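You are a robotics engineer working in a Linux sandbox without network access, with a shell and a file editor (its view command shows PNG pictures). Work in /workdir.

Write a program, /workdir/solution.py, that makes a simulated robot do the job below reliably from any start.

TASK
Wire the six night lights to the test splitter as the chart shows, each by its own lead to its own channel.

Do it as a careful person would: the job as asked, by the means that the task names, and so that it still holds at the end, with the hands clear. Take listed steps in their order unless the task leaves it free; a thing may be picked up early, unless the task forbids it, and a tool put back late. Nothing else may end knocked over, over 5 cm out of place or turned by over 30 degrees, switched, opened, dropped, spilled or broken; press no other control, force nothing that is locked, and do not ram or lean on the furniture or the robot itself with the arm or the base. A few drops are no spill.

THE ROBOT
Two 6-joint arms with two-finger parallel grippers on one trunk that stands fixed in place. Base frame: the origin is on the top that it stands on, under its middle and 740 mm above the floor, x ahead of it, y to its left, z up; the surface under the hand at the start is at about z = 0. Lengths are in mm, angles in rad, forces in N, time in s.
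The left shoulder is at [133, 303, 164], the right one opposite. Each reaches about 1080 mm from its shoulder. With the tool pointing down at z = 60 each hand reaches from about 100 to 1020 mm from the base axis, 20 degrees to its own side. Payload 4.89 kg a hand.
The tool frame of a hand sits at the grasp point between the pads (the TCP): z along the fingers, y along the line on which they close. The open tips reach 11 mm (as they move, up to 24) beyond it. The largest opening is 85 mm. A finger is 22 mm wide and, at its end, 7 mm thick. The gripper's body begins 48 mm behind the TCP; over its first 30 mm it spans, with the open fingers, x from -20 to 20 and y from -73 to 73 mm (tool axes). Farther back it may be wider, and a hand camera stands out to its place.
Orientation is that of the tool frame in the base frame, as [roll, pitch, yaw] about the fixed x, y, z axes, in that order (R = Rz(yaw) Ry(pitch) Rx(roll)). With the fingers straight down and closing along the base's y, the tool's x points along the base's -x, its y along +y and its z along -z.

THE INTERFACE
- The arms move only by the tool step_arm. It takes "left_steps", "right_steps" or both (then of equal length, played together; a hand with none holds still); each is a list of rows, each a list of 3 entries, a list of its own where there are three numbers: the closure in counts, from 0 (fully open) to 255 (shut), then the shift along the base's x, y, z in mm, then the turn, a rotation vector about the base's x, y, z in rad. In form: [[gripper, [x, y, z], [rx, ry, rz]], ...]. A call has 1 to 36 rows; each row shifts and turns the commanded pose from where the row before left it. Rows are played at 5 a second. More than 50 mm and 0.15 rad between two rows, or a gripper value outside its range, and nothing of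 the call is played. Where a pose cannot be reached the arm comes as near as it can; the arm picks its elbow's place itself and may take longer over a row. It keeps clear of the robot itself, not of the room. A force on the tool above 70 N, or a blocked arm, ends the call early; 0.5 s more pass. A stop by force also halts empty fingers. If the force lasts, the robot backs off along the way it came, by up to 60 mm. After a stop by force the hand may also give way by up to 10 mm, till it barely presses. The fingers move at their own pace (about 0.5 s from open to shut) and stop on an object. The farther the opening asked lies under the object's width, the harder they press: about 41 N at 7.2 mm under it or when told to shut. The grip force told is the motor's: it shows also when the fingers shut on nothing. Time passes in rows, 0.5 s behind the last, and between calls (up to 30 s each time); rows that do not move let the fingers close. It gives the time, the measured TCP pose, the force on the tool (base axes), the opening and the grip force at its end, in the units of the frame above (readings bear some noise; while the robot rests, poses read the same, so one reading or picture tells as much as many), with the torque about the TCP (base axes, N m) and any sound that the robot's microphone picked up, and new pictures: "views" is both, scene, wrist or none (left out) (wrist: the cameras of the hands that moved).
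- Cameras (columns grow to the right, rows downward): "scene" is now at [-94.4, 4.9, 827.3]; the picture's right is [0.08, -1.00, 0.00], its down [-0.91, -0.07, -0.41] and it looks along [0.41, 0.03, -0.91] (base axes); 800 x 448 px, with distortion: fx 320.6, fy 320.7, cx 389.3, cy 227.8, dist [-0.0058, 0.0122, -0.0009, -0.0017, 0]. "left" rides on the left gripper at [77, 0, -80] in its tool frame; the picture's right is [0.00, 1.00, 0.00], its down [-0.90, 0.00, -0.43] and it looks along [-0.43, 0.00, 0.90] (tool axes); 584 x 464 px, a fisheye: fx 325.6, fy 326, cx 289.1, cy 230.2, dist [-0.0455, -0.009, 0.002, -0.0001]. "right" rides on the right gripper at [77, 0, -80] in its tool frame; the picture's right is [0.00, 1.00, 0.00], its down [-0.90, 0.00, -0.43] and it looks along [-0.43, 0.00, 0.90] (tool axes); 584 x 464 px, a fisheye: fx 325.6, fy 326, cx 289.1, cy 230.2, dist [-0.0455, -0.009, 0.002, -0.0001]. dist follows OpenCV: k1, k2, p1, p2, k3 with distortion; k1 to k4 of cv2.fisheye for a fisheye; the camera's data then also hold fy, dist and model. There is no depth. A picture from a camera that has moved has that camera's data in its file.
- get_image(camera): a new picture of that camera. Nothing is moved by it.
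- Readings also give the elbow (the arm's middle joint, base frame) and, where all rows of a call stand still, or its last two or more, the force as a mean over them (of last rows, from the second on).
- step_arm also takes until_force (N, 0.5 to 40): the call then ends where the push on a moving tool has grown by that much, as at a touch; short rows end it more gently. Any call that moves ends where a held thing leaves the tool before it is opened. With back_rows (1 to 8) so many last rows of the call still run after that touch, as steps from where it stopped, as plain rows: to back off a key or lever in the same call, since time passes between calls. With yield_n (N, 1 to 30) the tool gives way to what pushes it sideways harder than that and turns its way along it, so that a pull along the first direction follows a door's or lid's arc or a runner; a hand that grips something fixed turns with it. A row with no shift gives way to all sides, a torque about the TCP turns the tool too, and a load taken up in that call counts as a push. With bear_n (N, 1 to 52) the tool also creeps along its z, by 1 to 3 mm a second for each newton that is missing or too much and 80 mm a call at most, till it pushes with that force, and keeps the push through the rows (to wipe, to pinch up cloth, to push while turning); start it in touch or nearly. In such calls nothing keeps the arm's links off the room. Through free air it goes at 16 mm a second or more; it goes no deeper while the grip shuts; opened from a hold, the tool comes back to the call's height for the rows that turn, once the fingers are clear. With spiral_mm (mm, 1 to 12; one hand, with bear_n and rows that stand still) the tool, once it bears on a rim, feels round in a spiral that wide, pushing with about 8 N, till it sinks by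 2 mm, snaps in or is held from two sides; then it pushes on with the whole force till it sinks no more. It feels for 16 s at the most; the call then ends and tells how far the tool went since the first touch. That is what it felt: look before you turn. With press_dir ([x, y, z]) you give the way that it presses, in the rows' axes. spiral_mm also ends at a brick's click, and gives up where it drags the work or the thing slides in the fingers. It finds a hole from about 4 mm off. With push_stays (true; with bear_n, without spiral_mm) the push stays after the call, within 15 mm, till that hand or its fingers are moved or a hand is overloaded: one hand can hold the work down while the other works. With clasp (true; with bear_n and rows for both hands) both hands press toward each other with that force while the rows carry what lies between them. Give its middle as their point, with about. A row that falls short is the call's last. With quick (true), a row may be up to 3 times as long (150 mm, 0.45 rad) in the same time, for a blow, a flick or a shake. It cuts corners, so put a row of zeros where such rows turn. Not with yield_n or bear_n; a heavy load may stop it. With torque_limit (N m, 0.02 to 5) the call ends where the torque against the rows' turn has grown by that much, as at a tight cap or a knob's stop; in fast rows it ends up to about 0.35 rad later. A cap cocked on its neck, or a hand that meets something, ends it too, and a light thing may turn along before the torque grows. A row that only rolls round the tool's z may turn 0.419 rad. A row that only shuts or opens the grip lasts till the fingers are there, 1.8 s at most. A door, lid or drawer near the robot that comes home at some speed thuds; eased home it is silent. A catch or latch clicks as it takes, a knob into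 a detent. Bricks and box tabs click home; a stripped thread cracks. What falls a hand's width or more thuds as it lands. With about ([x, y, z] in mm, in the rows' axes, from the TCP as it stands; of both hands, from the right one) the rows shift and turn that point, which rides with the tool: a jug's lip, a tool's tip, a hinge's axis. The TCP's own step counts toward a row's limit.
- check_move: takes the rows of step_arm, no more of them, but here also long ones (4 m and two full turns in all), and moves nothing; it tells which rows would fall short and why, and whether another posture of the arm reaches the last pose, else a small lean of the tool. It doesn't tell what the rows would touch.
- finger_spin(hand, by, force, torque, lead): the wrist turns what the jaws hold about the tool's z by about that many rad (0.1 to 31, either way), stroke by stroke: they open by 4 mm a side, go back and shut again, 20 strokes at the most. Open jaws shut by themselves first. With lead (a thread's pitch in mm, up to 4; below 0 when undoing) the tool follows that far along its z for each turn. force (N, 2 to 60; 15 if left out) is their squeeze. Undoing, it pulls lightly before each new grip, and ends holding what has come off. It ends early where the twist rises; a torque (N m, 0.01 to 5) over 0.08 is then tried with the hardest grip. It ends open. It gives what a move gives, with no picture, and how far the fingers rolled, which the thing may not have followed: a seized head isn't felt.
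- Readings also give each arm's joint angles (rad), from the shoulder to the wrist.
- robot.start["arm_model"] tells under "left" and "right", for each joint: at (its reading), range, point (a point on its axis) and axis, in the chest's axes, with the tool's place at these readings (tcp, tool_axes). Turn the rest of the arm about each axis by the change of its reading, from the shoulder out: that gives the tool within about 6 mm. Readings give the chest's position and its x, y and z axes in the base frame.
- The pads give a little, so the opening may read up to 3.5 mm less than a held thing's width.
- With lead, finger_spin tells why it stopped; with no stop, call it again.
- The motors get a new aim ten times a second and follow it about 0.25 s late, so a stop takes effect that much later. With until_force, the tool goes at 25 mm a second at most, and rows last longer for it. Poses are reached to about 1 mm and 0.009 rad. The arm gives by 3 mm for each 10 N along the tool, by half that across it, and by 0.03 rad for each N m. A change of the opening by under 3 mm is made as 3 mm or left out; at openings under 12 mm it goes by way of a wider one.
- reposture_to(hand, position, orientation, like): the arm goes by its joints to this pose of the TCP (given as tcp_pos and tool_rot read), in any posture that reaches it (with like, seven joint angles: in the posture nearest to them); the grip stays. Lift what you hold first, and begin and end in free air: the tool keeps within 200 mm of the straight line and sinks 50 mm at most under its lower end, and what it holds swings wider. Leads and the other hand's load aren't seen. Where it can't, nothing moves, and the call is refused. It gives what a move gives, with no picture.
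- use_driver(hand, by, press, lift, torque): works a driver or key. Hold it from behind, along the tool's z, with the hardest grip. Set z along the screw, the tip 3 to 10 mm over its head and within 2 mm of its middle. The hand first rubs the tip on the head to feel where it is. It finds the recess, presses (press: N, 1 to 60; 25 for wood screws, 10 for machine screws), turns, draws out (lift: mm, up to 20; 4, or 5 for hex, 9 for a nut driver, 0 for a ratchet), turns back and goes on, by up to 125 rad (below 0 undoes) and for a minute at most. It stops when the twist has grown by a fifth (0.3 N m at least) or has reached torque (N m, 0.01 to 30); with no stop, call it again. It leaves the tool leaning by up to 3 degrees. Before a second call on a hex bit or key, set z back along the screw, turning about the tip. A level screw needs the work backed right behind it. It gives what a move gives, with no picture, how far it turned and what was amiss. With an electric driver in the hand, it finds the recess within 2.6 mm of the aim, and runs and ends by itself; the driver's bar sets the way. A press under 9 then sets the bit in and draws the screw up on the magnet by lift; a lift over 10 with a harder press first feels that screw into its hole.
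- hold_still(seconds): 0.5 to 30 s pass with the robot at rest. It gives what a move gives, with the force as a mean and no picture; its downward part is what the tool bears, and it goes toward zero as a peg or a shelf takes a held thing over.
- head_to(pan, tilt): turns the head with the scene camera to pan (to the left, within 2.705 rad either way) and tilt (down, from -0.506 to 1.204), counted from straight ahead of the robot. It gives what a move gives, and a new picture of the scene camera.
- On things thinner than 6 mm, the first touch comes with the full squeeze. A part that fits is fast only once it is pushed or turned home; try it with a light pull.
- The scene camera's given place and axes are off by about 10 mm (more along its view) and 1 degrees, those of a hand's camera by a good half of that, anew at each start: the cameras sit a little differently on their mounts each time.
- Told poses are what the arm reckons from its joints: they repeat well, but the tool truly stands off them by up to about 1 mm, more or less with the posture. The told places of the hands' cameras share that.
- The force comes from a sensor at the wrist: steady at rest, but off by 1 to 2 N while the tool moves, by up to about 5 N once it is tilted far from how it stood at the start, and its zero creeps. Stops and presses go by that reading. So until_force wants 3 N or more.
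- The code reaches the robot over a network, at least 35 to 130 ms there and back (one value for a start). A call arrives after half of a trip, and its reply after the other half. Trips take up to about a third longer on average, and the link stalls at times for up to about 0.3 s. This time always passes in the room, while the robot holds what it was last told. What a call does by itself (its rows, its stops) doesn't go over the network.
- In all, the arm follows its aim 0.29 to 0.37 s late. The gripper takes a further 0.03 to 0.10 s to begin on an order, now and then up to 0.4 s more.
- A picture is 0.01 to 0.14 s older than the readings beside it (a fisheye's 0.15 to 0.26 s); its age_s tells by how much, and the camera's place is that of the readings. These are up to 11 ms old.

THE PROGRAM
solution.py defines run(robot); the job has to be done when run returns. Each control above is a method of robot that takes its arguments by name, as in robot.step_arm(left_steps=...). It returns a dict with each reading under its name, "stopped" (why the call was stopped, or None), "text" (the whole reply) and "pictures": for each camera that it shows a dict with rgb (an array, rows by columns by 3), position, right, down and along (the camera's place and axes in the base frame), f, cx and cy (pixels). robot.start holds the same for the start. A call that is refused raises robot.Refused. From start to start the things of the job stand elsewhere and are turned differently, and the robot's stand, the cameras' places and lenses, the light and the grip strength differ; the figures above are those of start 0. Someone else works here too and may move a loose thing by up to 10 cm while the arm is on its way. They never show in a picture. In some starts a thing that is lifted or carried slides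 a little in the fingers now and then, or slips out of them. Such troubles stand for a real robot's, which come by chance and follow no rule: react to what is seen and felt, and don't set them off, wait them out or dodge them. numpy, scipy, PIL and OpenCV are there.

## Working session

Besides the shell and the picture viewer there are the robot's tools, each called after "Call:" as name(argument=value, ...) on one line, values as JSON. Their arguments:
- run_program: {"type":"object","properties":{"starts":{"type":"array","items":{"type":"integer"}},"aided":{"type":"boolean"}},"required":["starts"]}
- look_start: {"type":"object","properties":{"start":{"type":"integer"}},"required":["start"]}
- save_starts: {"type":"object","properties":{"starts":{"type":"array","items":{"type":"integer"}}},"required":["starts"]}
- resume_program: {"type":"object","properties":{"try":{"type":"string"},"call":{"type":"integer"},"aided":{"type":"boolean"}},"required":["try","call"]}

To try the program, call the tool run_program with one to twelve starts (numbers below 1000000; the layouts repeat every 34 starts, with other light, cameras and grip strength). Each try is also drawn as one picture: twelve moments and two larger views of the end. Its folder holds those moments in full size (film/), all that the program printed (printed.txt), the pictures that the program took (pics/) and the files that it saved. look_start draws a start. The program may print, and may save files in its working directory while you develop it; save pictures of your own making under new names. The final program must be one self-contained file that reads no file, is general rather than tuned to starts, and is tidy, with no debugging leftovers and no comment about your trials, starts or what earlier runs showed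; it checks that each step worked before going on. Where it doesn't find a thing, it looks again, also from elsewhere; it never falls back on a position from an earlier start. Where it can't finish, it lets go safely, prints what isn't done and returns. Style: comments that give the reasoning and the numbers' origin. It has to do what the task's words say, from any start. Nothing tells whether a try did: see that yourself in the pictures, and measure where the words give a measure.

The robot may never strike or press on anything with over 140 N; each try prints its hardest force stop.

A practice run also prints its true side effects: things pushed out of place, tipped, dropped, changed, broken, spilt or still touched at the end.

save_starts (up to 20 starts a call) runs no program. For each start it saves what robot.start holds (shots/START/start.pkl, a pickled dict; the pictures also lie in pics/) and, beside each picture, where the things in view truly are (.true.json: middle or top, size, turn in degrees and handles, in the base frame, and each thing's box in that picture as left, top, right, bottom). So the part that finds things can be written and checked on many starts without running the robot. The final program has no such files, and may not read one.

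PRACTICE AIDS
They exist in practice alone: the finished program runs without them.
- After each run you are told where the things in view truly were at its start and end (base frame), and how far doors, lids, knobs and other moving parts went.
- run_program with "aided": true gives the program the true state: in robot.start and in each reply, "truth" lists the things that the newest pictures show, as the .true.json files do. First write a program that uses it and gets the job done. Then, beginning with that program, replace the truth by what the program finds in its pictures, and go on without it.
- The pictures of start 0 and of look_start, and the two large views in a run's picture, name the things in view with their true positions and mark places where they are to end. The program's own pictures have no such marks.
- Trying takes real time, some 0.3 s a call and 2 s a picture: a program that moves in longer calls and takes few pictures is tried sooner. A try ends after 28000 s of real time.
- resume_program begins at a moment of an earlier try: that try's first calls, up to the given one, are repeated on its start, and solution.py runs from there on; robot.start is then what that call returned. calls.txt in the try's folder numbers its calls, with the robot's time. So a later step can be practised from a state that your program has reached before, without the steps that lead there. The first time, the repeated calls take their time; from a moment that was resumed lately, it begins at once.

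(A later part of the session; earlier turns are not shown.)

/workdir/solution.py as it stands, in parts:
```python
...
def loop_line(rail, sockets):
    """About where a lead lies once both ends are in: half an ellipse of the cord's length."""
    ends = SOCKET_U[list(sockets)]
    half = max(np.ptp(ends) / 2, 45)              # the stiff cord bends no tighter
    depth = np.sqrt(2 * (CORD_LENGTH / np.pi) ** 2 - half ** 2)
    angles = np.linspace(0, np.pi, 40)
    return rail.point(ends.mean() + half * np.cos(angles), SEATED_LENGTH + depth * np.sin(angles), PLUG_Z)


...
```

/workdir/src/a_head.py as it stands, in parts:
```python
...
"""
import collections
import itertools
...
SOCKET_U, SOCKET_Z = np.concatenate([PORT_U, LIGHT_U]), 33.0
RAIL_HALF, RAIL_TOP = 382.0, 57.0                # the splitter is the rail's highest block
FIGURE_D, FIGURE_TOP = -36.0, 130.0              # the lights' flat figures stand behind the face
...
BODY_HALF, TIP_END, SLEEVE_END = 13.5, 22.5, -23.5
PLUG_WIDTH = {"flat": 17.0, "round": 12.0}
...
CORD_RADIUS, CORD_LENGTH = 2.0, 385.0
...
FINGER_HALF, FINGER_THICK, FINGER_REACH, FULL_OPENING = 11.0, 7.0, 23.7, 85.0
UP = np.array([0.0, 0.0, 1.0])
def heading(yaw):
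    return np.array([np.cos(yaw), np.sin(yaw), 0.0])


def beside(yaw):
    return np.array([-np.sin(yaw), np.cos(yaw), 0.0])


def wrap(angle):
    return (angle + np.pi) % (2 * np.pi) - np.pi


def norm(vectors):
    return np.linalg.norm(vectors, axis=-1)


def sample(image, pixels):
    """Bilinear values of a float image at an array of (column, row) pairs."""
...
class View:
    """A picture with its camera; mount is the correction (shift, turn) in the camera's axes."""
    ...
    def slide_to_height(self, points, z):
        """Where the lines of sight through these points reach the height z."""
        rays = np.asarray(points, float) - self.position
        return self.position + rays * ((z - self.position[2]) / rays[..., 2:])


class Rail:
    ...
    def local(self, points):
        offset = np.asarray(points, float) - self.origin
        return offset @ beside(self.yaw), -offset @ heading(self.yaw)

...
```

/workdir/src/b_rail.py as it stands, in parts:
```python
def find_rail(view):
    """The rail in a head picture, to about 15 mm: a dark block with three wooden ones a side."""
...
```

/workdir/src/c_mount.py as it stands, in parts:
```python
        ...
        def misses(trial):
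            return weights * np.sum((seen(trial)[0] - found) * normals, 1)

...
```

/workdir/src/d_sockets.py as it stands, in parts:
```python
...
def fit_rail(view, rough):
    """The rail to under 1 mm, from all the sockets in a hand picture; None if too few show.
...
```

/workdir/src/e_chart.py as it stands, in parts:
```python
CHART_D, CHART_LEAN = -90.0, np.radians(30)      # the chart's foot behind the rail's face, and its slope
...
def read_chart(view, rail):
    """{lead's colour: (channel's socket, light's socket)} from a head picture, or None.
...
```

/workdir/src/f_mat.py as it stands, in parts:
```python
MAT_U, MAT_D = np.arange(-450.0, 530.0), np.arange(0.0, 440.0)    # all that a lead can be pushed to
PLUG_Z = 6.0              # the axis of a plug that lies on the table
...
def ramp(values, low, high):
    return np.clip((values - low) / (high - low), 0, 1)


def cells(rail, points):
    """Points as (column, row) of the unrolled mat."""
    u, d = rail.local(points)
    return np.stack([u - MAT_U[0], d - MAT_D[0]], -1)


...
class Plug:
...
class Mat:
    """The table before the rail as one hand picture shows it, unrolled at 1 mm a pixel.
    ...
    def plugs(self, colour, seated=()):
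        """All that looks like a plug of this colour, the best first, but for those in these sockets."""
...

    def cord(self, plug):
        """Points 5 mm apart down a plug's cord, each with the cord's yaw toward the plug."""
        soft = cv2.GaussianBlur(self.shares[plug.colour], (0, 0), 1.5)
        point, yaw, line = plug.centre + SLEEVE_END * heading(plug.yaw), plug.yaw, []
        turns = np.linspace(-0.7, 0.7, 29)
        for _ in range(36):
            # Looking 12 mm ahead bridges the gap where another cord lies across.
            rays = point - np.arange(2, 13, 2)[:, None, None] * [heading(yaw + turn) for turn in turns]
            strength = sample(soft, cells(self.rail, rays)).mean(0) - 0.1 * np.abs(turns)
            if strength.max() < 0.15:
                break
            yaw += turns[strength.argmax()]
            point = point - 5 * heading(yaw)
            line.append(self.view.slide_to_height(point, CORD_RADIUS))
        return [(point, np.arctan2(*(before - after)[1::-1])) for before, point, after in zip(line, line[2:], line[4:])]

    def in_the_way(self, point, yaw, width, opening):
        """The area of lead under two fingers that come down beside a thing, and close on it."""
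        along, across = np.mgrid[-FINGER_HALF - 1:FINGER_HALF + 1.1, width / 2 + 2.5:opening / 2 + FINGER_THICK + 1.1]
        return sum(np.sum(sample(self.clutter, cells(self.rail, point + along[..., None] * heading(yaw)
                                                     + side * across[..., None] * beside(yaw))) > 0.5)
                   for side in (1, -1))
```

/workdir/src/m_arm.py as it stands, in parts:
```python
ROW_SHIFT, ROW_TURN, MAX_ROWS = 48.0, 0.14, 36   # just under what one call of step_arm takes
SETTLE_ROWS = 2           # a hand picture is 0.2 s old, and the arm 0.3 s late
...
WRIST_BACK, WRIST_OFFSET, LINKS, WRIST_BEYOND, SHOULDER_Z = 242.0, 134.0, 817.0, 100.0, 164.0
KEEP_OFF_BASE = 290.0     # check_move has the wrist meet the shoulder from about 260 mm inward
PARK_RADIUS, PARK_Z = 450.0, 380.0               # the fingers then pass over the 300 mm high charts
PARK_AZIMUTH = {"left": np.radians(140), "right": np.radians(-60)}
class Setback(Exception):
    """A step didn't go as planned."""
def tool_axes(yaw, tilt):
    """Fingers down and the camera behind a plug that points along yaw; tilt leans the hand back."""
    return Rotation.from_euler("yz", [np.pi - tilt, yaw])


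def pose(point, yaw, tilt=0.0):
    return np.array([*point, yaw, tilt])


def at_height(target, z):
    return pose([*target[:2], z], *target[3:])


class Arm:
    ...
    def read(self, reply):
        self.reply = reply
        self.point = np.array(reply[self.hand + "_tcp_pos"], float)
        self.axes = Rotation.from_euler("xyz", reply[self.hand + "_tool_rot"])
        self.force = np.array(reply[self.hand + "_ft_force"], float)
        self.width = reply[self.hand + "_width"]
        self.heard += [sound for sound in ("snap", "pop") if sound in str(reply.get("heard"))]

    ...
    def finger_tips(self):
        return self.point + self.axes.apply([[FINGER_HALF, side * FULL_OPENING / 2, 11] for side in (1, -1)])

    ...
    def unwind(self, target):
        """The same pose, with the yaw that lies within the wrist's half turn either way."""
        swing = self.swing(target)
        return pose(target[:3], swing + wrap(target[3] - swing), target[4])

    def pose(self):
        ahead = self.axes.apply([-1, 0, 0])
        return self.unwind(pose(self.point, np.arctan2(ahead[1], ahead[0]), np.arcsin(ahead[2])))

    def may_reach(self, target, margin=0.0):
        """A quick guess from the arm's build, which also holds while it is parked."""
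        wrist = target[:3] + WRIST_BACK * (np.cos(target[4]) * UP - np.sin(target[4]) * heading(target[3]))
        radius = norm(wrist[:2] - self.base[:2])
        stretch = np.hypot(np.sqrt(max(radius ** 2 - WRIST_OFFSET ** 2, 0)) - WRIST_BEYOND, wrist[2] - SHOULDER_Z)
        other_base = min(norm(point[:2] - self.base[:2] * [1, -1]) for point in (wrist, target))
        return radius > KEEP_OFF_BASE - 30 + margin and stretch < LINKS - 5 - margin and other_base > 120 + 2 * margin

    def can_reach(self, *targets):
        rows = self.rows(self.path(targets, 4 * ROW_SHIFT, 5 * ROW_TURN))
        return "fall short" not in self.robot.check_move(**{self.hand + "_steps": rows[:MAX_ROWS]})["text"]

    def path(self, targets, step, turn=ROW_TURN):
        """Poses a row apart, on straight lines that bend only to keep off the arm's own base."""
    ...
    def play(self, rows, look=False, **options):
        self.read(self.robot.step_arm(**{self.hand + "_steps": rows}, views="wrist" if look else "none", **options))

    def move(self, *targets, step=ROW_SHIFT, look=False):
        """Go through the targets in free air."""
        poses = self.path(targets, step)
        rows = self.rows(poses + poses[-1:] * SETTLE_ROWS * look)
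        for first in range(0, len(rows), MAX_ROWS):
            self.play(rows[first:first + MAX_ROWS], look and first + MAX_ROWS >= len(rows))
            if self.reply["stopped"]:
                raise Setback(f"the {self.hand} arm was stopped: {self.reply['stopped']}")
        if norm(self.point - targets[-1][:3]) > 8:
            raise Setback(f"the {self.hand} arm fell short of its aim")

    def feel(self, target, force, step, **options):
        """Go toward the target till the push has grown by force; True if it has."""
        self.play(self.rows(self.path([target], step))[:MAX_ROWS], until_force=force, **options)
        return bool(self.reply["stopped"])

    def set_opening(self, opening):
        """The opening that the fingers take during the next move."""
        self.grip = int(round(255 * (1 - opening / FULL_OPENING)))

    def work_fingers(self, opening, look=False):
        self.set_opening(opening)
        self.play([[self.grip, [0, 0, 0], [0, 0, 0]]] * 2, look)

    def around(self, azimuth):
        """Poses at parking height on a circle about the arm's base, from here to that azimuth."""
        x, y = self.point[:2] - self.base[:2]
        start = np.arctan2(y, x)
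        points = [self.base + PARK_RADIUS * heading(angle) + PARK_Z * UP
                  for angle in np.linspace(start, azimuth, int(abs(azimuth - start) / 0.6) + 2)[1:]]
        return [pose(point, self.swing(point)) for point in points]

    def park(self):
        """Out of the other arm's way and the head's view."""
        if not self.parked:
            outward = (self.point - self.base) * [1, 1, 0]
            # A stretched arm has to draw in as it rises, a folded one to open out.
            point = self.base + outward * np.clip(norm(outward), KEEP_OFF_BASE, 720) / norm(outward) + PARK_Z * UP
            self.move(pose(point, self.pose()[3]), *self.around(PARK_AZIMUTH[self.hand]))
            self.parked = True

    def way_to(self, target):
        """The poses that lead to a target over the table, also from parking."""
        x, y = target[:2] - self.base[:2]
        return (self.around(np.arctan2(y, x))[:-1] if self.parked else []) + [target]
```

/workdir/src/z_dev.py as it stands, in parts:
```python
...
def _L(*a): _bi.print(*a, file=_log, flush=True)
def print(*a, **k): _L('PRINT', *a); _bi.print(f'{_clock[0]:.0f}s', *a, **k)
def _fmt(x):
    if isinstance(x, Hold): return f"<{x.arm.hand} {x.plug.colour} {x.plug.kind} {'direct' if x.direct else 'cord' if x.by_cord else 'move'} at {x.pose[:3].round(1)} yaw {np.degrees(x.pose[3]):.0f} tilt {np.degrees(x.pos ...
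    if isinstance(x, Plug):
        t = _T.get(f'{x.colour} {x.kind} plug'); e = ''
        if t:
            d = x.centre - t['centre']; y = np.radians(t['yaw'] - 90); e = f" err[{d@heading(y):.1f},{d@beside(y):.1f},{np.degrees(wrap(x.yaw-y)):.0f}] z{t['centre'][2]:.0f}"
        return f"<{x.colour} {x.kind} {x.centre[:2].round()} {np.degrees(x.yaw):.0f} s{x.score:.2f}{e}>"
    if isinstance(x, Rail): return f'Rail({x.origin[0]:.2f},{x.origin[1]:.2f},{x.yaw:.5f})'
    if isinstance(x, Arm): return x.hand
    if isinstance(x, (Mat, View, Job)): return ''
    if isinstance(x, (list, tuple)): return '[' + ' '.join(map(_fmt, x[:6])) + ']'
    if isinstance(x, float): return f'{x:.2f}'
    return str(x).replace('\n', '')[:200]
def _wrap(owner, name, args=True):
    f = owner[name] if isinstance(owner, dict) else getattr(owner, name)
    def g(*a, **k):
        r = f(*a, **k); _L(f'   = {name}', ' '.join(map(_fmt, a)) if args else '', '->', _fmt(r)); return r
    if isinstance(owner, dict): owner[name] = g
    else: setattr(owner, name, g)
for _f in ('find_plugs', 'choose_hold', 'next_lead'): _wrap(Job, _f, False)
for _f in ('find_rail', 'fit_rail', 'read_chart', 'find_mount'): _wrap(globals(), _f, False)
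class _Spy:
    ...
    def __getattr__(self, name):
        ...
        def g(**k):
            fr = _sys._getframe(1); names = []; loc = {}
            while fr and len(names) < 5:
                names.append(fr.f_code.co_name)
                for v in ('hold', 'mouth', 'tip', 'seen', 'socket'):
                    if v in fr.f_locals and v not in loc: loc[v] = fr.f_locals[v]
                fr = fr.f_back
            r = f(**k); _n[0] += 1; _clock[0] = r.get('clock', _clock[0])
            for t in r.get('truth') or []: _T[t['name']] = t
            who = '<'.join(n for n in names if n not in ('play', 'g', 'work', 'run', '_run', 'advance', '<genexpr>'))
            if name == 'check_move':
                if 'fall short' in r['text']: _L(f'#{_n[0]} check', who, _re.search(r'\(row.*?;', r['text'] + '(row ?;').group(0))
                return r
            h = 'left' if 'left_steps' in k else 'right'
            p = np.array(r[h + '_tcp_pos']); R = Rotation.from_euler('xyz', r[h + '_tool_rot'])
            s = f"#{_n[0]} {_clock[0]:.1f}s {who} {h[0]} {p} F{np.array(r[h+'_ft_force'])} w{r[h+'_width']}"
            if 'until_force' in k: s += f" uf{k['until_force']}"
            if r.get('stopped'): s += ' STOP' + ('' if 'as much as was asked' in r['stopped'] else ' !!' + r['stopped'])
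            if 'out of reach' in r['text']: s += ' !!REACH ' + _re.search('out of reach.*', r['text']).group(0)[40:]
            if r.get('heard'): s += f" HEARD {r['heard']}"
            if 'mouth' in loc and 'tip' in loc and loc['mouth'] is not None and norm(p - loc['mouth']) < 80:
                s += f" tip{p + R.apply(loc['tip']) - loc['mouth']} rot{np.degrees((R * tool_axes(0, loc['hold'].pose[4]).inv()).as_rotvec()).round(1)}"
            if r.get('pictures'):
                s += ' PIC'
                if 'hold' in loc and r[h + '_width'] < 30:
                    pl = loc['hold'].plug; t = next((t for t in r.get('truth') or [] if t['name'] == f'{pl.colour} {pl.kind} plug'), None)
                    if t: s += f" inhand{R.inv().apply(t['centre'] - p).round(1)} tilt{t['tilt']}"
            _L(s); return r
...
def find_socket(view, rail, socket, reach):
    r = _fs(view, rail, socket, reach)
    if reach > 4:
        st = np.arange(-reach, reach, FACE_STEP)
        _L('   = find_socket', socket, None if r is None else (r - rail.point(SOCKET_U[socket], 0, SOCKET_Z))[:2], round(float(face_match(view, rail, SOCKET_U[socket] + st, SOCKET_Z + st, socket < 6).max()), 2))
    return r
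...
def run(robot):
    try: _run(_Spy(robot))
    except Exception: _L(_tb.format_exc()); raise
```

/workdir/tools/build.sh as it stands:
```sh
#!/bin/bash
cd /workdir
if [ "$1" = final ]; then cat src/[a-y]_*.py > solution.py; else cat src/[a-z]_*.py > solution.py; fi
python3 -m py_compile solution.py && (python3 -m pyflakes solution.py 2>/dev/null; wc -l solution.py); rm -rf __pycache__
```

```bash
cd /workdir && mkdir -p old && cp src/*.py old/ && python3 - <<'E'
import re
p='src/m_arm.py';s=open(p).read()
s=s.replace('''KEEP_OFF_BASE = 290.0     # check_move has the wrist meet the shoulder from about 260 mm inward
''','''# From check_move: the least radius about its own base at which the wrist clears the shoulder, by
# the TCP's height, and the place of the trunk's post.
INNER_REACH = ((25, 100, 300, 400), (260, 215, 200, 150))
KEEP_OFF_BASE, TRUNK = 290.0, np.array([-90.0, 0.0, 0.0])
''')
s=s.replace('''        return radius > KEEP_OFF_BASE - 30 + margin and stretch < LINKS - 5 - margin and other_base > 120 + 2 * margin

    def can_reach(self, *targets):
        rows = self.rows(self.path(targets, 4 * ROW_SHIFT, 5 * ROW_TURN))
''','''        return (radius > np.interp(target[2], *INNER_REACH) + margin and stretch < LINKS - 5 - margin
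                and other_base > 120 + 2 * margin and norm(target[:2] - TRUNK[:2]) > 140 + margin)

    def within_reach(self, target):
        """The target, drawn toward the middle of the arm's range as far as is needed."""
        outward = (target[:3] - self.base) * [1, 1, 0]
        middle = pose(self.base + outward * PARK_RADIUS / norm(outward) + target[2] * UP, *target[3:])
        return next((step for step in np.linspace(target, middle, 40) if self.may_reach(step, 5)), middle)

    def can_reach(self, *targets):
        rows = self.rows(self.path(targets, 6 * ROW_SHIFT, 8 * ROW_TURN))
''')
a=s.index('    def move(self'); b=s.index('    def set_opening')
s=s[:a]+'''    def move(self, *targets, step=ROW_SHIFT, look=False):
        """Go through the targets in free air."""
        for way in (targets, targets[-1:]):       # an arm that has given way to a load lands off at first
            poses = self.path(way, step)
            rows = self.rows(poses + poses[-1:] * SETTLE_ROWS * look)
            for first in range(0, len(rows), MAX_ROWS):
                self.play(rows[first:first + MAX_ROWS], look and first + MAX_ROWS >= len(rows))
                if self.reply["stopped"]:
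                    raise Setback(f"the {self.hand} arm was stopped: {self.reply['stopped']}")
            if norm(self.point - targets[-1][:3]) < 6:
                return
        raise Setback(f"the {self.hand} arm fell short of its aim")

    def feel(self, target, force, step, look=False, **options):
        """Go toward the target till the push has grown by force; True if it has."""
        poses = self.path([target], step)
        self.play(self.rows(poses + poses[-1:] * SETTLE_ROWS * look)[:MAX_ROWS], look, until_force=force, **options)
        return bool(self.reply["stopped"])

    def rise(self, z):
        if self.point[2] < z - 5:
            self.move(self.within_reach(at_height(self.pose(), z)), step=30)

'''+s[b:]
a=s.index('            outward = (self.point - self.base) * [1, 1, 0]\n            # A stretched'); b=s.index('            self.parked = True')
s=s[:a]+'''            self.move(self.within_reach(pose([*self.point[:2], PARK_Z], self.pose()[3])),
                      *self.around(PARK_AZIMUTH[self.hand]))
'''+s[b:]
open(p,'w').write(s)

p='src/f_mat.py';s=open(p).read()
a=s.index('    def cord(self, plug):'); b=s.index('    def in_the_way')
s=s[:a]+'''    def strands(self, colour):
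        """Points about 8 mm apart on the bare stretches of a cord, each with the cord's yaw there."""
        share = self.shares[colour]
        parts, _ = ndimage.label(cv2.GaussianBlur(share, (0, 0), 1.0) > 0.35)
        rows, mixed, columns = (ndimage.gaussian_filter(share, 2.0, order=order) for order in ((2, 0), (1, 1), (0, 2)))
        # A 4 mm ridge curves by -0.12 across and not at all along; a plug is flat on top.
        spread = np.hypot(columns - rows, 2 * mixed)
        ridge = np.where((np.bincount(parts.ravel())[parts] > 150) & (parts > 0)
                         & (cv2.GaussianBlur(share, (0, 0), 5.0) < 0.4), spread - rows - columns, 0) / 2
        found = []
        while ridge.max() > 0.07 and len(found) < 60:
            row, column = np.unravel_index(ridge.argmax(), ridge.shape)
            cv2.circle(ridge, (int(column), int(row)), 8, 0, -1)
            slope = np.arctan2(2 * mixed[row, column], columns[row, column] - rows[row, column]) / 2
            found.append((self.view.slide_to_height(self.rail.point(MAT_U[column], MAT_D[row], PLUG_Z), CORD_RADIUS),
                          self.rail.yaw + np.pi / 2 + slope))
        return found

    def room(self, colour):
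        """Each cell's distance from the other leads; unseen ones count as half good."""
        others = np.max([share for name, share in self.shares.items() if name != colour], axis=0)
        room = ndimage.distance_transform_edt(np.minimum(others, self.clutter) < 0.5)
        return np.where(self.known, room, np.minimum(room, 25)).astype(np.float32)

'''+s[b:]
open(p,'w').write(s)
E
cat > src/n_holds.py <<'E'
HOVER_Z, CARRY_Z = 110.0, 90.0                   # the hand's wide parts then clear the figures
SEATED_LENGTH = BODY_HALF - SLEEVE_END           # what stands out of a socket
# Pads 2.5 mm behind a plug's middle stay 5 mm off the face when it is home.  The other places,
# and the narrower gap, are for getting round a cord.
GRIP_SHIFTS, GRIP_GAPS = (-2.5, -6.0, -9.0, -0.5), (4.0, 2.5)
TILTS = np.radians([0, 12, 24, -12, -24])
# A lead that hangs from the hand: how high the TCP must be for the far plug to clear the table by
# 50 mm, and how far behind the TCP the cord comes down.
HANG_Z, HANG_BACK = 480.0, 42.0


def hand_outline(opening):
    """Points on the underside of the fingers, their links, the gripper's body and the camera."""
    half, points = opening / 2, []
    reach = FINGER_REACH if opening < 40 else 11
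    for x, y, z in ((11, half + 7, reach), (11, half + 13, reach - 14), (11, half + 18, reach - 37),
                    (19.5, half + 14, reach - 39), (13.5, half + 32, reach - 45), (20, 73, -48), (45, 45, -80)):
        points += [[across * x, side * y, z] for across in (-1, 0, 1) for side in (-1, -0.5, 0.5, 1)]
    return np.array(points + [[x, y, -62] for x in (55, 100) for y in (-25, 0, 25)])


def is_clear(rail, seated, target, opening):
    """Whether the hand in this pose keeps 3 mm off the rail and all that stands on and by it."""
    points = target[:3] + tool_axes(*target[3:]).apply(hand_outline(opening))
    u, d = rail.local(points)
    heights = [np.where(d < 5, 17, -9),                                        # the rail's board
               np.where(d < 3, np.where(np.abs(u) < 103, RAIL_TOP, 49), -9),   # splitter, lights' bases
               np.where((d < FIGURE_D + 10) & (np.abs(u) > 100), FIGURE_TOP, -9),
               np.where(d < CHART_D + 10, 1.7 * (CHART_D + 20 - d), -9),
               np.where(u < -RAIL_HALF - 10, 70, -9)]                          # someone else's work
    heights += [np.where((np.abs(u - SOCKET_U[socket]) < 12) & (d < SEATED_LENGTH + 5), SOCKET_Z + 6, -9)
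                for socket in seated]
    return bool(np.all(points[:, 2] > np.max(heights, axis=0) + 3))


def grip_pose(point, yaw, tilt):
    """The hand about a plug's axis or a cord's at this point.

    The pads' lowest corner is 4 mm under the axis: 2 mm over the table for a plug, on it for a cord.
    """
    rise = max(point[2] - 4.2, -1) - point[2] + FINGER_REACH * np.cos(tilt) + 9 * abs(np.sin(tilt))
    return pose(point + rise * (UP - np.tan(tilt) * heading(yaw)), yaw, tilt)


def socket_pose(rail, socket, tilt, gap=0.0):
    """The hand on a plug whose body is gap before the socket's face."""
    return grip_pose(rail.point(SOCKET_U[socket], gap + BODY_HALF - GRIP_SHIFTS[0], SOCKET_Z), rail.yaw, tilt)


def serves(arm, rail, socket, tilt=0.0):
    """Whether the arm can push a plug into this socket, let go and rise.  It can't lean over the rail."""
    return tilt >= 0 and arm.may_reach(at_height(socket_pose(rail, socket, tilt, -6), HOVER_Z))


class Hold:
    """A way to take a lead at a point that lies along yaw: by a plug's body, or (plug None) by the cord.

    socket is where the plug can go without a change of grip, if anywhere.
    """

    def __init__(self, arm, colour, plug, point, yaw, tilt, gap, cost):
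        self.arm, self.colour, self.plug, self.point, self.socket = arm, colour, plug, point, None
        self.width = PLUG_WIDTH[plug.kind] if plug else 2 * CORD_RADIUS
        self.opening, self.cost = self.width + 2 * gap, cost + 5 * abs(tilt) + 2 * arm.parked
        self.pose = grip_pose(point, yaw, tilt)
        # A leaning hand looks from along its fingers, so that the plug stays in the picture's middle.
        self.hover = pose(self.pose[:3] + (HOVER_Z - self.pose[2]) * (UP - np.tan(tilt) * heading(yaw)), yaw, tilt)

    def is_under_hand(self):
        here = self.arm.pose()
        return norm(here[:3] - self.hover[:3]) < 25 and abs(wrap(here[3] - self.hover[3])) < 0.4

    def is_held(self):
        """The pads give by up to 2.5 mm on a cord and by 0.5 mm on a plug; empty, they read under 1 mm."""
        return abs(self.arm.width - self.width) < (1.3 if self.plug else 2.7)


class Track:
    """A curve on the table along which a hanging lead is laid, far plug first.

    From the held end it veers within 70 mm, and bends where the cord is bent from lying folded.
    end is the hand's last pose.
    """
    RUN = np.arange(10.0, CORD_LENGTH + 30, 10.0)

    def __init__(self, end, veer, bend):
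        self.end, self.cost = end, 0.0
        self.yaws = end[3] + np.pi + veer * ramp(self.RUN, 0, 70) + bend * ramp(self.RUN, 120, 280)
        steps = np.column_stack([np.cos(self.yaws), np.sin(self.yaws), 0 * self.yaws])
        self.points = end[:3] * [1, 1, 0] - 21 * heading(end[3]) + 10 * np.cumsum(steps, axis=0)

    def poses(self, arm):
        """The hand sinks as fast as it goes on, so the cord hangs straight down onto the curve."""
        points = (self.points + HANG_BACK * heading(self.end[3]) + np.outer(self.RUN + self.end[2] - 22, UP))[:3:-4]
        points = np.vstack([[*points[0, :2], HANG_Z], points])
        # Near its own base the hand leans away from it.
        leans = -0.35 * ramp(-norm(points[:, :2] - arm.base[:2]), -300, -240)
        return [pose(point, self.end[3], lean) for point, lean in zip(points, leans)]


E
cat > src/o_bench.py <<'E'
KINDS = ("flat", "round")
PLUG_SCORE = 0.55          # plugs score 0.7 to 0.9, crossing cords up to 0.45
TAUT_SPAN = 250.0          # between sockets farther apart, a loop in the cord pulls it tight


class Bench:
    """What is known of the work, and the choices that follow from it.  All costs share one rough scale."""

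    def __init__(self, arms, rail, chart):
        self.arms, self.rail, self.chart = arms, rail, chart
        self.mat, self.seated, self.plugs = None, set(), {colour: [] for colour in chart}
        self.misses = {colour: [] for colour in chart}    # where a hold came to nothing, or None

    def socket(self, colour, kind):
        return self.chart[colour][KINDS.index(kind)]

    def loose(self, colour):
        return [kind for kind in KINDS if self.socket(colour, kind) not in self.seated]

    def unfinished(self):
        return [colour for colour in self.chart if self.loose(colour)]

    def find_plugs(self, colour):
        """The loose plugs of one lead that the mat shows, the flat one first."""
        found = {}
        for plug in self.mat.plugs(colour, self.seated.intersection(self.chart[colour])):
            if plug.score > PLUG_SCORE:
                found.setdefault(plug.kind, plug)
        return [found[kind] for kind in self.loose(colour) if kind in found]

    def forget(self, colour):
        self.plugs[colour] = []
        self.mat.shares[colour][:] = 0

    def loop(self, colour):
        """About where a lead lies once both ends are in: half an ellipse of the cord's length."""
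        ends = SOCKET_U[list(self.chart[colour])]
        half = max(np.ptp(ends) / 2, 45)          # the stiff cord bends no tighter
        depth = np.sqrt(2 * (CORD_LENGTH / np.pi) ** 2 - half ** 2)
        angles = np.linspace(0, np.pi, 40)
        return self.rail.point(ends.mean() + half * np.cos(angles), SEATED_LENGTH + depth * np.sin(angles), 0)

    def covers(self, line, colours, blur=55):
        """How far a cord along this line gets in the way of the plugs by which these leads are taken next."""
        return sum(np.exp(-(norm(line - plug.centre).min() / blur) ** 2)
                   for colour in colours for plug in self.plugs[colour][:1])

    def next_lead(self):
        """Finish a lead that has one end in, unless its loop would bury a plug: that one comes first."""
        todo = self.unfinished()
        begun = [colour for colour in todo if len(self.loose(colour)) == 1]

        def cost(colour):
            others = [other for other in todo if other != colour]
            stuck = len(self.misses[colour]) // 4
            if colour in begun:
                return 2 * self.covers(self.loop(colour), others) + 20 * stuck
            outlet = self.rail.point(SOCKET_U[self.socket(colour, "flat")], np.arange(30, 120, 10), 0)
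            threat = sum((1 if other in begun else 0.2) * self.covers(self.loop(other), [colour]) for other in others)
            return 1.5 + 2 * self.covers(outlet, others) - min(threat, 1.2) + 10 * (len(begun) > 1) + 20 * stuck

        return min(todo, key=cost)

    def holds(self, colour):
        """Every way to take this lead that has room for the hand.

        The flat plug goes first, as a round one may roll over without harm.  A lead with one end in
        is taken by its loose plug or, where that fails, pulled out and laid again.
        """
        begun = len(self.loose(colour)) == 1
        spots = [(plug, plug.centre + shift * heading(plug.yaw), plug.yaw, gap,
                  0.4 * rank + 0.3 * (4 - gap) + 6 * (plug.kind == "round" and not begun))
                 for plug in self.plugs[colour] for rank, shift in enumerate(GRIP_SHIFTS) for gap in GRIP_GAPS]
        for point, yaw in [] if begun else self.mat.strands(colour):
            # Best is the cord just behind a plug, with the hand facing that plug.
            onward = min((plug.centre - point for plug in self.plugs[colour]), key=norm, default=200 * UP)
            spots += [(None, point, facing, 5.0, 20 + abs(norm(onward) - 45) / 20 + 4 * (onward @ heading(facing) < 0))
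                      for facing in (yaw, yaw + np.pi)]
        holds = self.seated_holds(colour) if begun else []
        for plug, point, yaw, gap, cost in spots:
            width = PLUG_WIDTH[plug.kind] if plug else 2 * CORD_RADIUS
            # A fingertip may graze a cord, but not come down on its whole 4 mm width.
            covered = self.mat.in_the_way(point, yaw, width, width + 2 * gap)
            for arm, tilt in itertools.product(self.arms, TILTS) if covered <= 12 else ():
                hold = Hold(arm, colour, plug, point, yaw, tilt, gap, cost + 0.1 * covered)
                if plug and serves(arm, self.rail, self.socket(colour, plug.kind), tilt):
                    hold.socket = self.socket(colour, plug.kind)
                if ((hold.socket is not None or not begun) and arm.may_reach(hold.pose) and arm.may_reach(hold.hover)
                        and is_clear(self.rail, self.seated, hold.pose, hold.opening)
                        and is_clear(self.rail, self.seated, hold.hover, FULL_OPENING)):
                    hold.cost += 10 * (hold.socket is None)
                    holds.append(hold)
        for hold in holds:
            hold.cost += 2.5 * sum(miss is not None and norm(miss - hold.point) < 25 for miss in self.misses[colour]) ** 2
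        return holds

    def seated_holds(self, colour):
        """Holds on this lead's plugs in their sockets, with a gap that the next plug leaves room for."""
        holds = []
        for (kind, socket), arm, tilt in itertools.product(zip(KINDS, self.chart[colour]), self.arms, TILTS):
            if socket in self.seated and serves(arm, self.rail, socket, tilt):
                plug = Plug(colour, kind, self.rail.point(SOCKET_U[socket], BODY_HALF, SOCKET_Z), self.rail.yaw, 1.0)
                holds.append(Hold(arm, colour, plug, plug.centre + GRIP_SHIFTS[0] * heading(plug.yaw), plug.yaw, tilt, 3.5, 9))
                holds[-1].socket = socket
        return holds

    def place_cost(self, room, colour, points, yaw, socket):
        """How bad it is if a plug comes to lie at one of these points; also the arms that can then put it in."""
        u, d = self.rail.local(points)
        takers = [arm for arm in self.arms if serves(arm, self.rail, socket)
                  and any(arm.may_reach(grip_pose(points.mean(0), yaw, tilt), 25) for tilt in TILTS[:3:2])]
        bases = min(norm(points - arm.base).min() for arm in self.arms)
        if not takers or np.abs(u).max() > RAIL_HALF - 15 or d.min() < 95 or d.max() > MAT_D[-1] - 30 or bases < 150:
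            return np.inf, takers
        loops = sum(np.exp(-(norm(self.loop(other) - points.mean(0)).min() / 40) ** 2)
                    for other in self.unfinished() if other != colour)
        # The fingers need 25 mm about the plug's axis, and the landing is good to 12 mm sideways.
        return 10 * (1 - ramp(sample(room, cells(self.rail, points)).min(), 10, 45)) + 1.5 * loops, takers

    def tracks(self, arm, colour, end, socket):
        """The tracks by which this arm can come to its end pose, the best first; the far plug is for socket."""
        room, tracks = self.mat.room(colour), []
        others = [other for other in self.unfinished() if other != colour]
        across = SOCKET_U[socket] - self.rail.local(end[:3])[0]
        for veer, bend in itertools.product(np.radians(np.arange(-60, 61, 15)), np.radians(np.arange(-120, 121, 20))):
            track = Track(end, veer, bend)
            landing, yaw = track.points[-5::2], track.yaws[-1]    # it lands up to 40 mm short
            cost, takers = self.place_cost(room, colour, landing, yaw, socket)
            if (abs(veer + bend) > 2.4 or cost == np.inf or not all(map(arm.may_reach, track.poses(arm)))
                    or min(norm(track.points - other.base).min() for other in self.arms) < 115):
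                continue
            # The wrist will turn the far plug to the rail one way or the other.  The wrong way round
            # for the side of its socket leaves a loop in the cord.
            looped = np.mean([(taker.unwind(pose(landing[1], yaw + error))[3] < yaw + error - np.pi) == (across > 0)
                              for taker in takers for error in (-0.5, 0.5)])
            track.cost = (cost + looped * (12 if abs(across) > TAUT_SPAN else 2) + 1.5 * self.covers(track.points, others, 25)
                          + norm(landing[1] - self.rail.point(SOCKET_U[socket], 0, 0)) / 150 + 0.4 * (abs(veer) + abs(bend)))
            tracks.append(track)
        return sorted(tracks, key=lambda track: track.cost)

    def free_places(self, hold):
        """Poses in which the hand may set its end of the lead down, the best first."""
        room, ahead, places = self.mat.room(hold.colour), heading(self.rail.yaw), []
        socket = self.socket(hold.colour, hold.plug.kind if hold.plug else "flat")
        for u, d in itertools.product(range(-300, 301, 25), range(120, 260, 25)):
            point = self.rail.point(u, d, PLUG_Z if hold.plug else CORD_RADIUS)
            target = grip_pose(point, self.rail.yaw, hold.pose[4])
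            points = point + np.outer([-10, 10] if hold.plug else [0, 25, 50], ahead)
            cost = self.place_cost(room, hold.colour, points, self.rail.yaw, socket)[0] + d / 100
            if cost < np.inf and hold.arm.may_reach(target, 5) and hold.arm.may_reach(at_height(target, CARRY_Z), 5):
                places.append((cost + abs(u - SOCKET_U[socket]) / 300, target))
        return [target for _, target in sorted(places, key=lambda place: place[0])]


E
cat > src/p_job.py <<'E'
STAGE_GAP = 12.0           # from this far off, the socket shows past the held plug's tip
# Aims about a socket's middle (sideways, up).  The arm lands about 0.5 mm off, anew each time; a
# flat plug finds its way from 1 mm sideways and 1.5 mm in height; one that has slid hangs low.
SEARCH = ((0, 0), (0, 0), (0, 1.8), (0, -1.8), (1.2, 0), (-1.2, 0), (0, 3.6))
MAX_TRIES = 36


class Job:
    def __init__(self, robot):
        self.robot = robot
        self.arms = [Arm(robot, "left"), Arm(robot, "right")]
        self.bench, self.rail, self.focus = None, None, -70.0

    def give_way_to(self, arm):
        for other in self.arms:
            if other is not arm:
                other.park()

    def look_from(self, arm, target):
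        """Take this arm's open hand to a pose for a picture; None if it can't go."""
        self.give_way_to(arm)
        way = arm.way_to(target)
        if not arm.can_reach(*way):
            return None
        arm.set_opening(FULL_OPENING)
        arm.parked = False
        arm.move(*way, look=True)
        return arm.view()

    def get_bearings(self):
        """Read the chart and find the rail with the head, then measure the rail with a hand."""
        for arm in self.arms:
            arm.park()
        chart = None
        for pan, tilt in ((0.45, 1.05), (0.0, 1.05), (0.8, 0.95), (-0.4, 1.05)):
            view = View(self.robot.head_to(pan=pan, tilt=tilt)["pictures"]["scene"])
            rough = find_rail(view)
            chart = chart or read_chart(view, rough)
            if not chart:
                continue
            # Leaning back, the hand sees the sockets past its fingertips from well before the face.
            for u, arm in itertools.product((0, -90, -180, 120), self.arms[::-1]):
                target = pose(rough.point(u, 70, 115), rough.yaw, np.radians(20))
                close = arm.may_reach(target, 10) and self.look_from(arm, target)
                self.rail = close and fit_rail(close, rough)
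                if self.rail:
                    self.bench = Bench(self.arms, self.rail, chart)
                    return
        raise Setback("the rail and its chart weren't found")

    def scan(self, arm, target):
        """Bring the mat up to date from this pose; False if the arm can't go there."""
        view = arm.may_reach(target) and self.look_from(arm, target)
        if view:
            self.bench.mat = Mat(view, self.rail, arm.finger_tips(), self.bench.mat)
        return bool(view)

    def survey(self, colours, most):
        """Look from high up, from the focus outward, till a plug of each of these leads is known."""
        stations = [(abs(u - self.focus) + 500 * arm.parked + 2 * (d - 100), arm,
                     pose(self.rail.point(u, d, 280), self.rail.yaw, np.radians(-15)))
                    for u, d in ((-200, 100), (-70, 100), (70, 100), (220, 100), (-150, 220), (150, 220))
                    for arm in self.arms]
        for _, arm, target in sorted(stations, key=lambda station: station[0]):
            if self.scan(arm, target):
                for colour in colours:
                    self.bench.plugs[colour] = self.bench.find_plugs(colour) or self.bench.plugs[colour]
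                most -= 1
                if most == 0 or all(self.bench.plugs[colour] for colour in colours):
                    return

    def plan(self, colour, loyalty):
        """The best hold on this lead that its arm really reaches, with the way on from there.

        loyalty favours the hold that the hand is over already.
        """
        bench = self.bench
        second = len(bench.loose(colour)) == 1

        @functools.cache
        def tracks(arm, socket):
            return bench.tracks(arm, colour, socket_pose(self.rail, socket, 0.0), sum(bench.chart[colour]) - socket)

        def is_laid(hold):
            return not second or hold.socket in bench.seated

        def cost(hold):
            laying = 0
            if hold.socket is not None and is_laid(hold):
                laying = min([track.cost - 3 for track in tracks(hold.arm, hold.socket)[:1]] + [15])
            return hold.cost + laying - loyalty * hold.is_under_hand()

        for hold in sorted(bench.holds(colour), key=cost)[:30]:
            arm, tilt = hold.arm, hold.pose[4]
            self.give_way_to(arm)
            taking = [*arm.way_to(hold.hover), hold.pose, at_height(hold.pose, CARRY_Z)]
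            if not arm.can_reach(*taking):
                continue
            if hold.socket is None:
                choices = [(end, track) for end in bench.free_places(hold)[:9:2]
                           for track in bench.tracks(arm, colour, end, bench.socket(colour, "round"))[:1] + [None]]
                choices.sort(key=lambda choice: choice[1] is None)
            else:
                laid = tracks(arm, hold.socket)[:6] if is_laid(hold) else []
                choices = [(socket_pose(self.rail, hold.socket, tilt, -6), track) for track in laid + [None]]
            for end, track in choices:
                lift = [arm.within_reach(at_height(hold.pose, z)) for z in (220, 350, HANG_Z)] if track else []
                lay = track.poses(arm) if track else []
                if arm.can_reach(*taking, *lift, *lay[::2], at_height(end, HOVER_Z), end):
                    hold.lift, hold.lay, hold.end = lift + lay[:1], lay[1:], end
                    return hold
        raise Setback(f"no hold on the {colour} lead is in reach")

    def close_in(self, colour):
        """Someone may move a lead meanwhile, so a hold on it counts only once seen from right over it."""
        bench = self.bench
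        if not bench.plugs[colour]:
            self.survey([colour], 4)
        hold = self.plan(colour, 0)
        for look in range(5):
            if hold.socket in bench.seated:
                self.look_from(hold.arm, hold.hover)
                return hold
            if not self.scan(hold.arm, hold.hover):
                break
            self.focus = self.rail.local(hold.point)[0]
            bench.plugs[colour] = bench.find_plugs(colour)
            if hold.plug and not bench.plugs[colour]:
                self.survey([colour], 3)
            hold = self.plan(colour, 2 + 4 * look)
            if hold.is_under_hand():
                return hold
        raise Setback(f"no hold on the {colour} lead was confirmed")

    def advance(self, hold):
        """One step on a lead: put a plug in, or lay the lead where that can be done."""
        arm, bench = hold.arm, self.bench
        self.take(hold)
        # The tip in the tool frame.  Closing has put it midway between the pads.
        tip = hold.plug and arm.axes.inv().apply(hold.plug.centre + TIP_END * heading(hold.plug.yaw) - arm.point) * [1, 0, 1]
        bench.forget(hold.colour)
        refuge = hold.pose
        if hold.socket in bench.seated:
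            arm.move(arm.pose() - [*(20 * heading(self.rail.yaw)), 0, 0], step=5)
            bench.seated.remove(hold.socket)
            refuge = (bench.free_places(hold) or [arm.pose()])[0]
        arm.move(at_height(arm.pose(), CARRY_Z), *hold.lift, step=35)
        if hold.lay:
            self.check_grip(hold)
            self.focus = self.rail.local(hold.lay[0][:3])[0]
            arm.move(*hold.lay, step=30)
        if hold.socket is None:
            self.set_down(arm, hold.end)
        elif not self.plug_in(hold, tip):
            self.set_down(arm, refuge)
            raise Setback(f"the {hold.colour} {hold.plug.kind} plug didn't go in")

    def take(self, hold):
        arm = hold.arm
        arm.set_opening(hold.opening)
        # The fingers narrow on the way.  Cords may hang in the air up to the sockets' height.
        arm.move(at_height(hold.pose, HOVER_Z - 20), at_height(hold.pose, hold.pose[2] + 26), step=20)
        arm.feel(hold.pose, 6, 5)
        if arm.point[2] > hold.pose[2] + 3.5:
            raise Setback("a finger came down on something")
        arm.work_fingers(0, look=True)
        self.check_grip(hold)

    @staticmethod
    def check_grip(hold):
        if not hold.is_held():
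            raise Setback(f"the fingers are {hold.arm.width} mm apart, not on the {hold.colour} lead")

    def set_down(self, arm, target):
        arm.move(at_height(arm.pose(), CARRY_Z - 10), at_height(target, CARRY_Z - 10), at_height(target, target[2] + 20), step=35)
        arm.feel(target, 5, 5)
        self.let_go(arm)

    def let_go(self, arm):
        """Open by 3 mm a side, which the next plug in the splitter leaves room for, and rise."""
        if arm.grip == 255:
            arm.work_fingers(max(arm.width + 6, 12))
        arm.rise(HOVER_Z)

    def plug_in(self, hold, tip):
        """Push the held plug in till it snaps, and let go.  False if it won't: the hand is then clear of the socket."""
        arm, rail, ahead = hold.arm, self.rail, heading(self.rail.yaw)

        def tip_at(point):
            return pose(point - tool_axes(rail.yaw, hold.pose[4]).apply(tip), rail.yaw, hold.pose[4])

        def depth():
            return (arm.point + arm.axes.apply(tip) - mouth) @ ahead

        def push(force, **options):
            arm.feel(arm.pose() + [*(30 * ahead), 0, 0], force, 1.5, **options)
            return "snap" in arm.heard

        mouth = rail.point(SOCKET_U[hold.socket], 0, SOCKET_Z)
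        stage = tip_at(mouth - STAGE_GAP * ahead)
        # Coming straight down close to the face, the fingers stay inside the neighbours' cords.
        arm.move(at_height(stage, stage[2] + 28), step=35)
        self.check_grip(hold)
        if arm.feel(stage, 8, 5, look=True) and arm.point[2] > stage[2] + 3:
            return False
        seen = find_socket(arm.view(), rail, hold.socket, 6)
        mouth = mouth if seen is None else seen
        arm.heard.clear()
        for side, up in SEARCH:
            arm.feel(tip_at(mouth + side * beside(rail.yaw) + up * UP - 5 * ahead), 6, 3)
            # Giving way sideways finds the mouth, but under a hard push it would cock the plug.
            home = push(12, yield_n=2) or push(19)
            if home or depth() > 1.5 and (push(27) or depth() > 3 and push(42)):
                self.bench.seated.add(hold.socket)
                self.let_go(arm)
                return True
            arm.move(arm.pose() - [*((depth() + 8) * ahead), 0, 0], step=8)
        return False

    def work(self):
        self.get_bearings()
        bench = self.bench
        for _ in range(MAX_TRIES):
            if not bench.unfinished():
                break
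            colour = hold = None
            try:
                self.survey(bench.unfinished(), 3)
                colour = bench.next_lead()
                hold = self.close_in(colour)
                self.advance(hold)
            except Setback as setback:
                print(f"Trying again: {setback}.")
                if colour:
                    bench.misses[colour].append(hold and hold.point)
                for arm in self.arms:
                    self.let_go(arm)


def run(robot):
    job = Job(robot)
    job.work()
    print("Not done:", job.bench.unfinished())
E
sed -i 's/^import collections$/import functools/' src/a_head.py
python3 - <<'E'
p='/workdir/src/z_dev.py';s=open(p).read()
a=s.index("    if isinstance(x, Hold)"); b=s.index("    if isinstance(x, Plug)")
s=s[:a]+'''    if isinstance(x, Hold): return f"<{x.arm.hand} {x.colour} {x.plug.kind if x.plug else 'cord'} ->{x.socket} at {x.pose[:3].round(1)} yaw {np.degrees(x.pose[3]):.0f} tilt {np.degrees(x.pose[4]):.0f} open {x.opening} shift {(x.point-x.plug.centre)@heading(x.plug.yaw) if x.plug else 0:.1f} cost {x.cost:.1f}" + (f" land {(x.lay[0][:2]-[HANG_BACK,0]).round()}" if x.lay else '') + '>'
'''+s[b:]
s=s.replace("(Mat, View, Job)","(Mat, View, Job, Bench)")
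s=s.replace("for _f in ('find_plugs', 'choose_hold', 'next_lead'): _wrap(Job, _f, False)","for _f in ('find_plugs', 'next_lead'): _wrap(Bench, _f, False)\n_wrap(Job, 'plan', False)\nclass _Cap(BaseException): pass\n_CAP = 620")
s=s.replace("            r = f(**k); _n[0] += 1;","            if _clock[0] > _CAP: raise _Cap()\n            r = f(**k); _n[0] += 1;")
s=s.replace("if 'hold' in loc and r[h + '_width'] < 30:","if loc.get('hold') and loc['hold'].plug and r[h + '_width'] < 30:")
s=s.replace("if 'mouth' in loc and 'tip' in loc and","if 'mouth' in loc and loc.get('tip') is not None and")
s=s.replace("    except Exception: _L(_tb.format_exc()); raise","    except _Cap: print('CAP')\n    except Exception: _L(_tb.format_exc()); raise")
s=s.replace("'advance', '<genexpr>')","'advance', '<genexpr>', '<module>', '_run_code', '_run_module_as_main')")
open(p,'w').write(s)
E
tools/build.sh
```

```text
1227 solution.py
```

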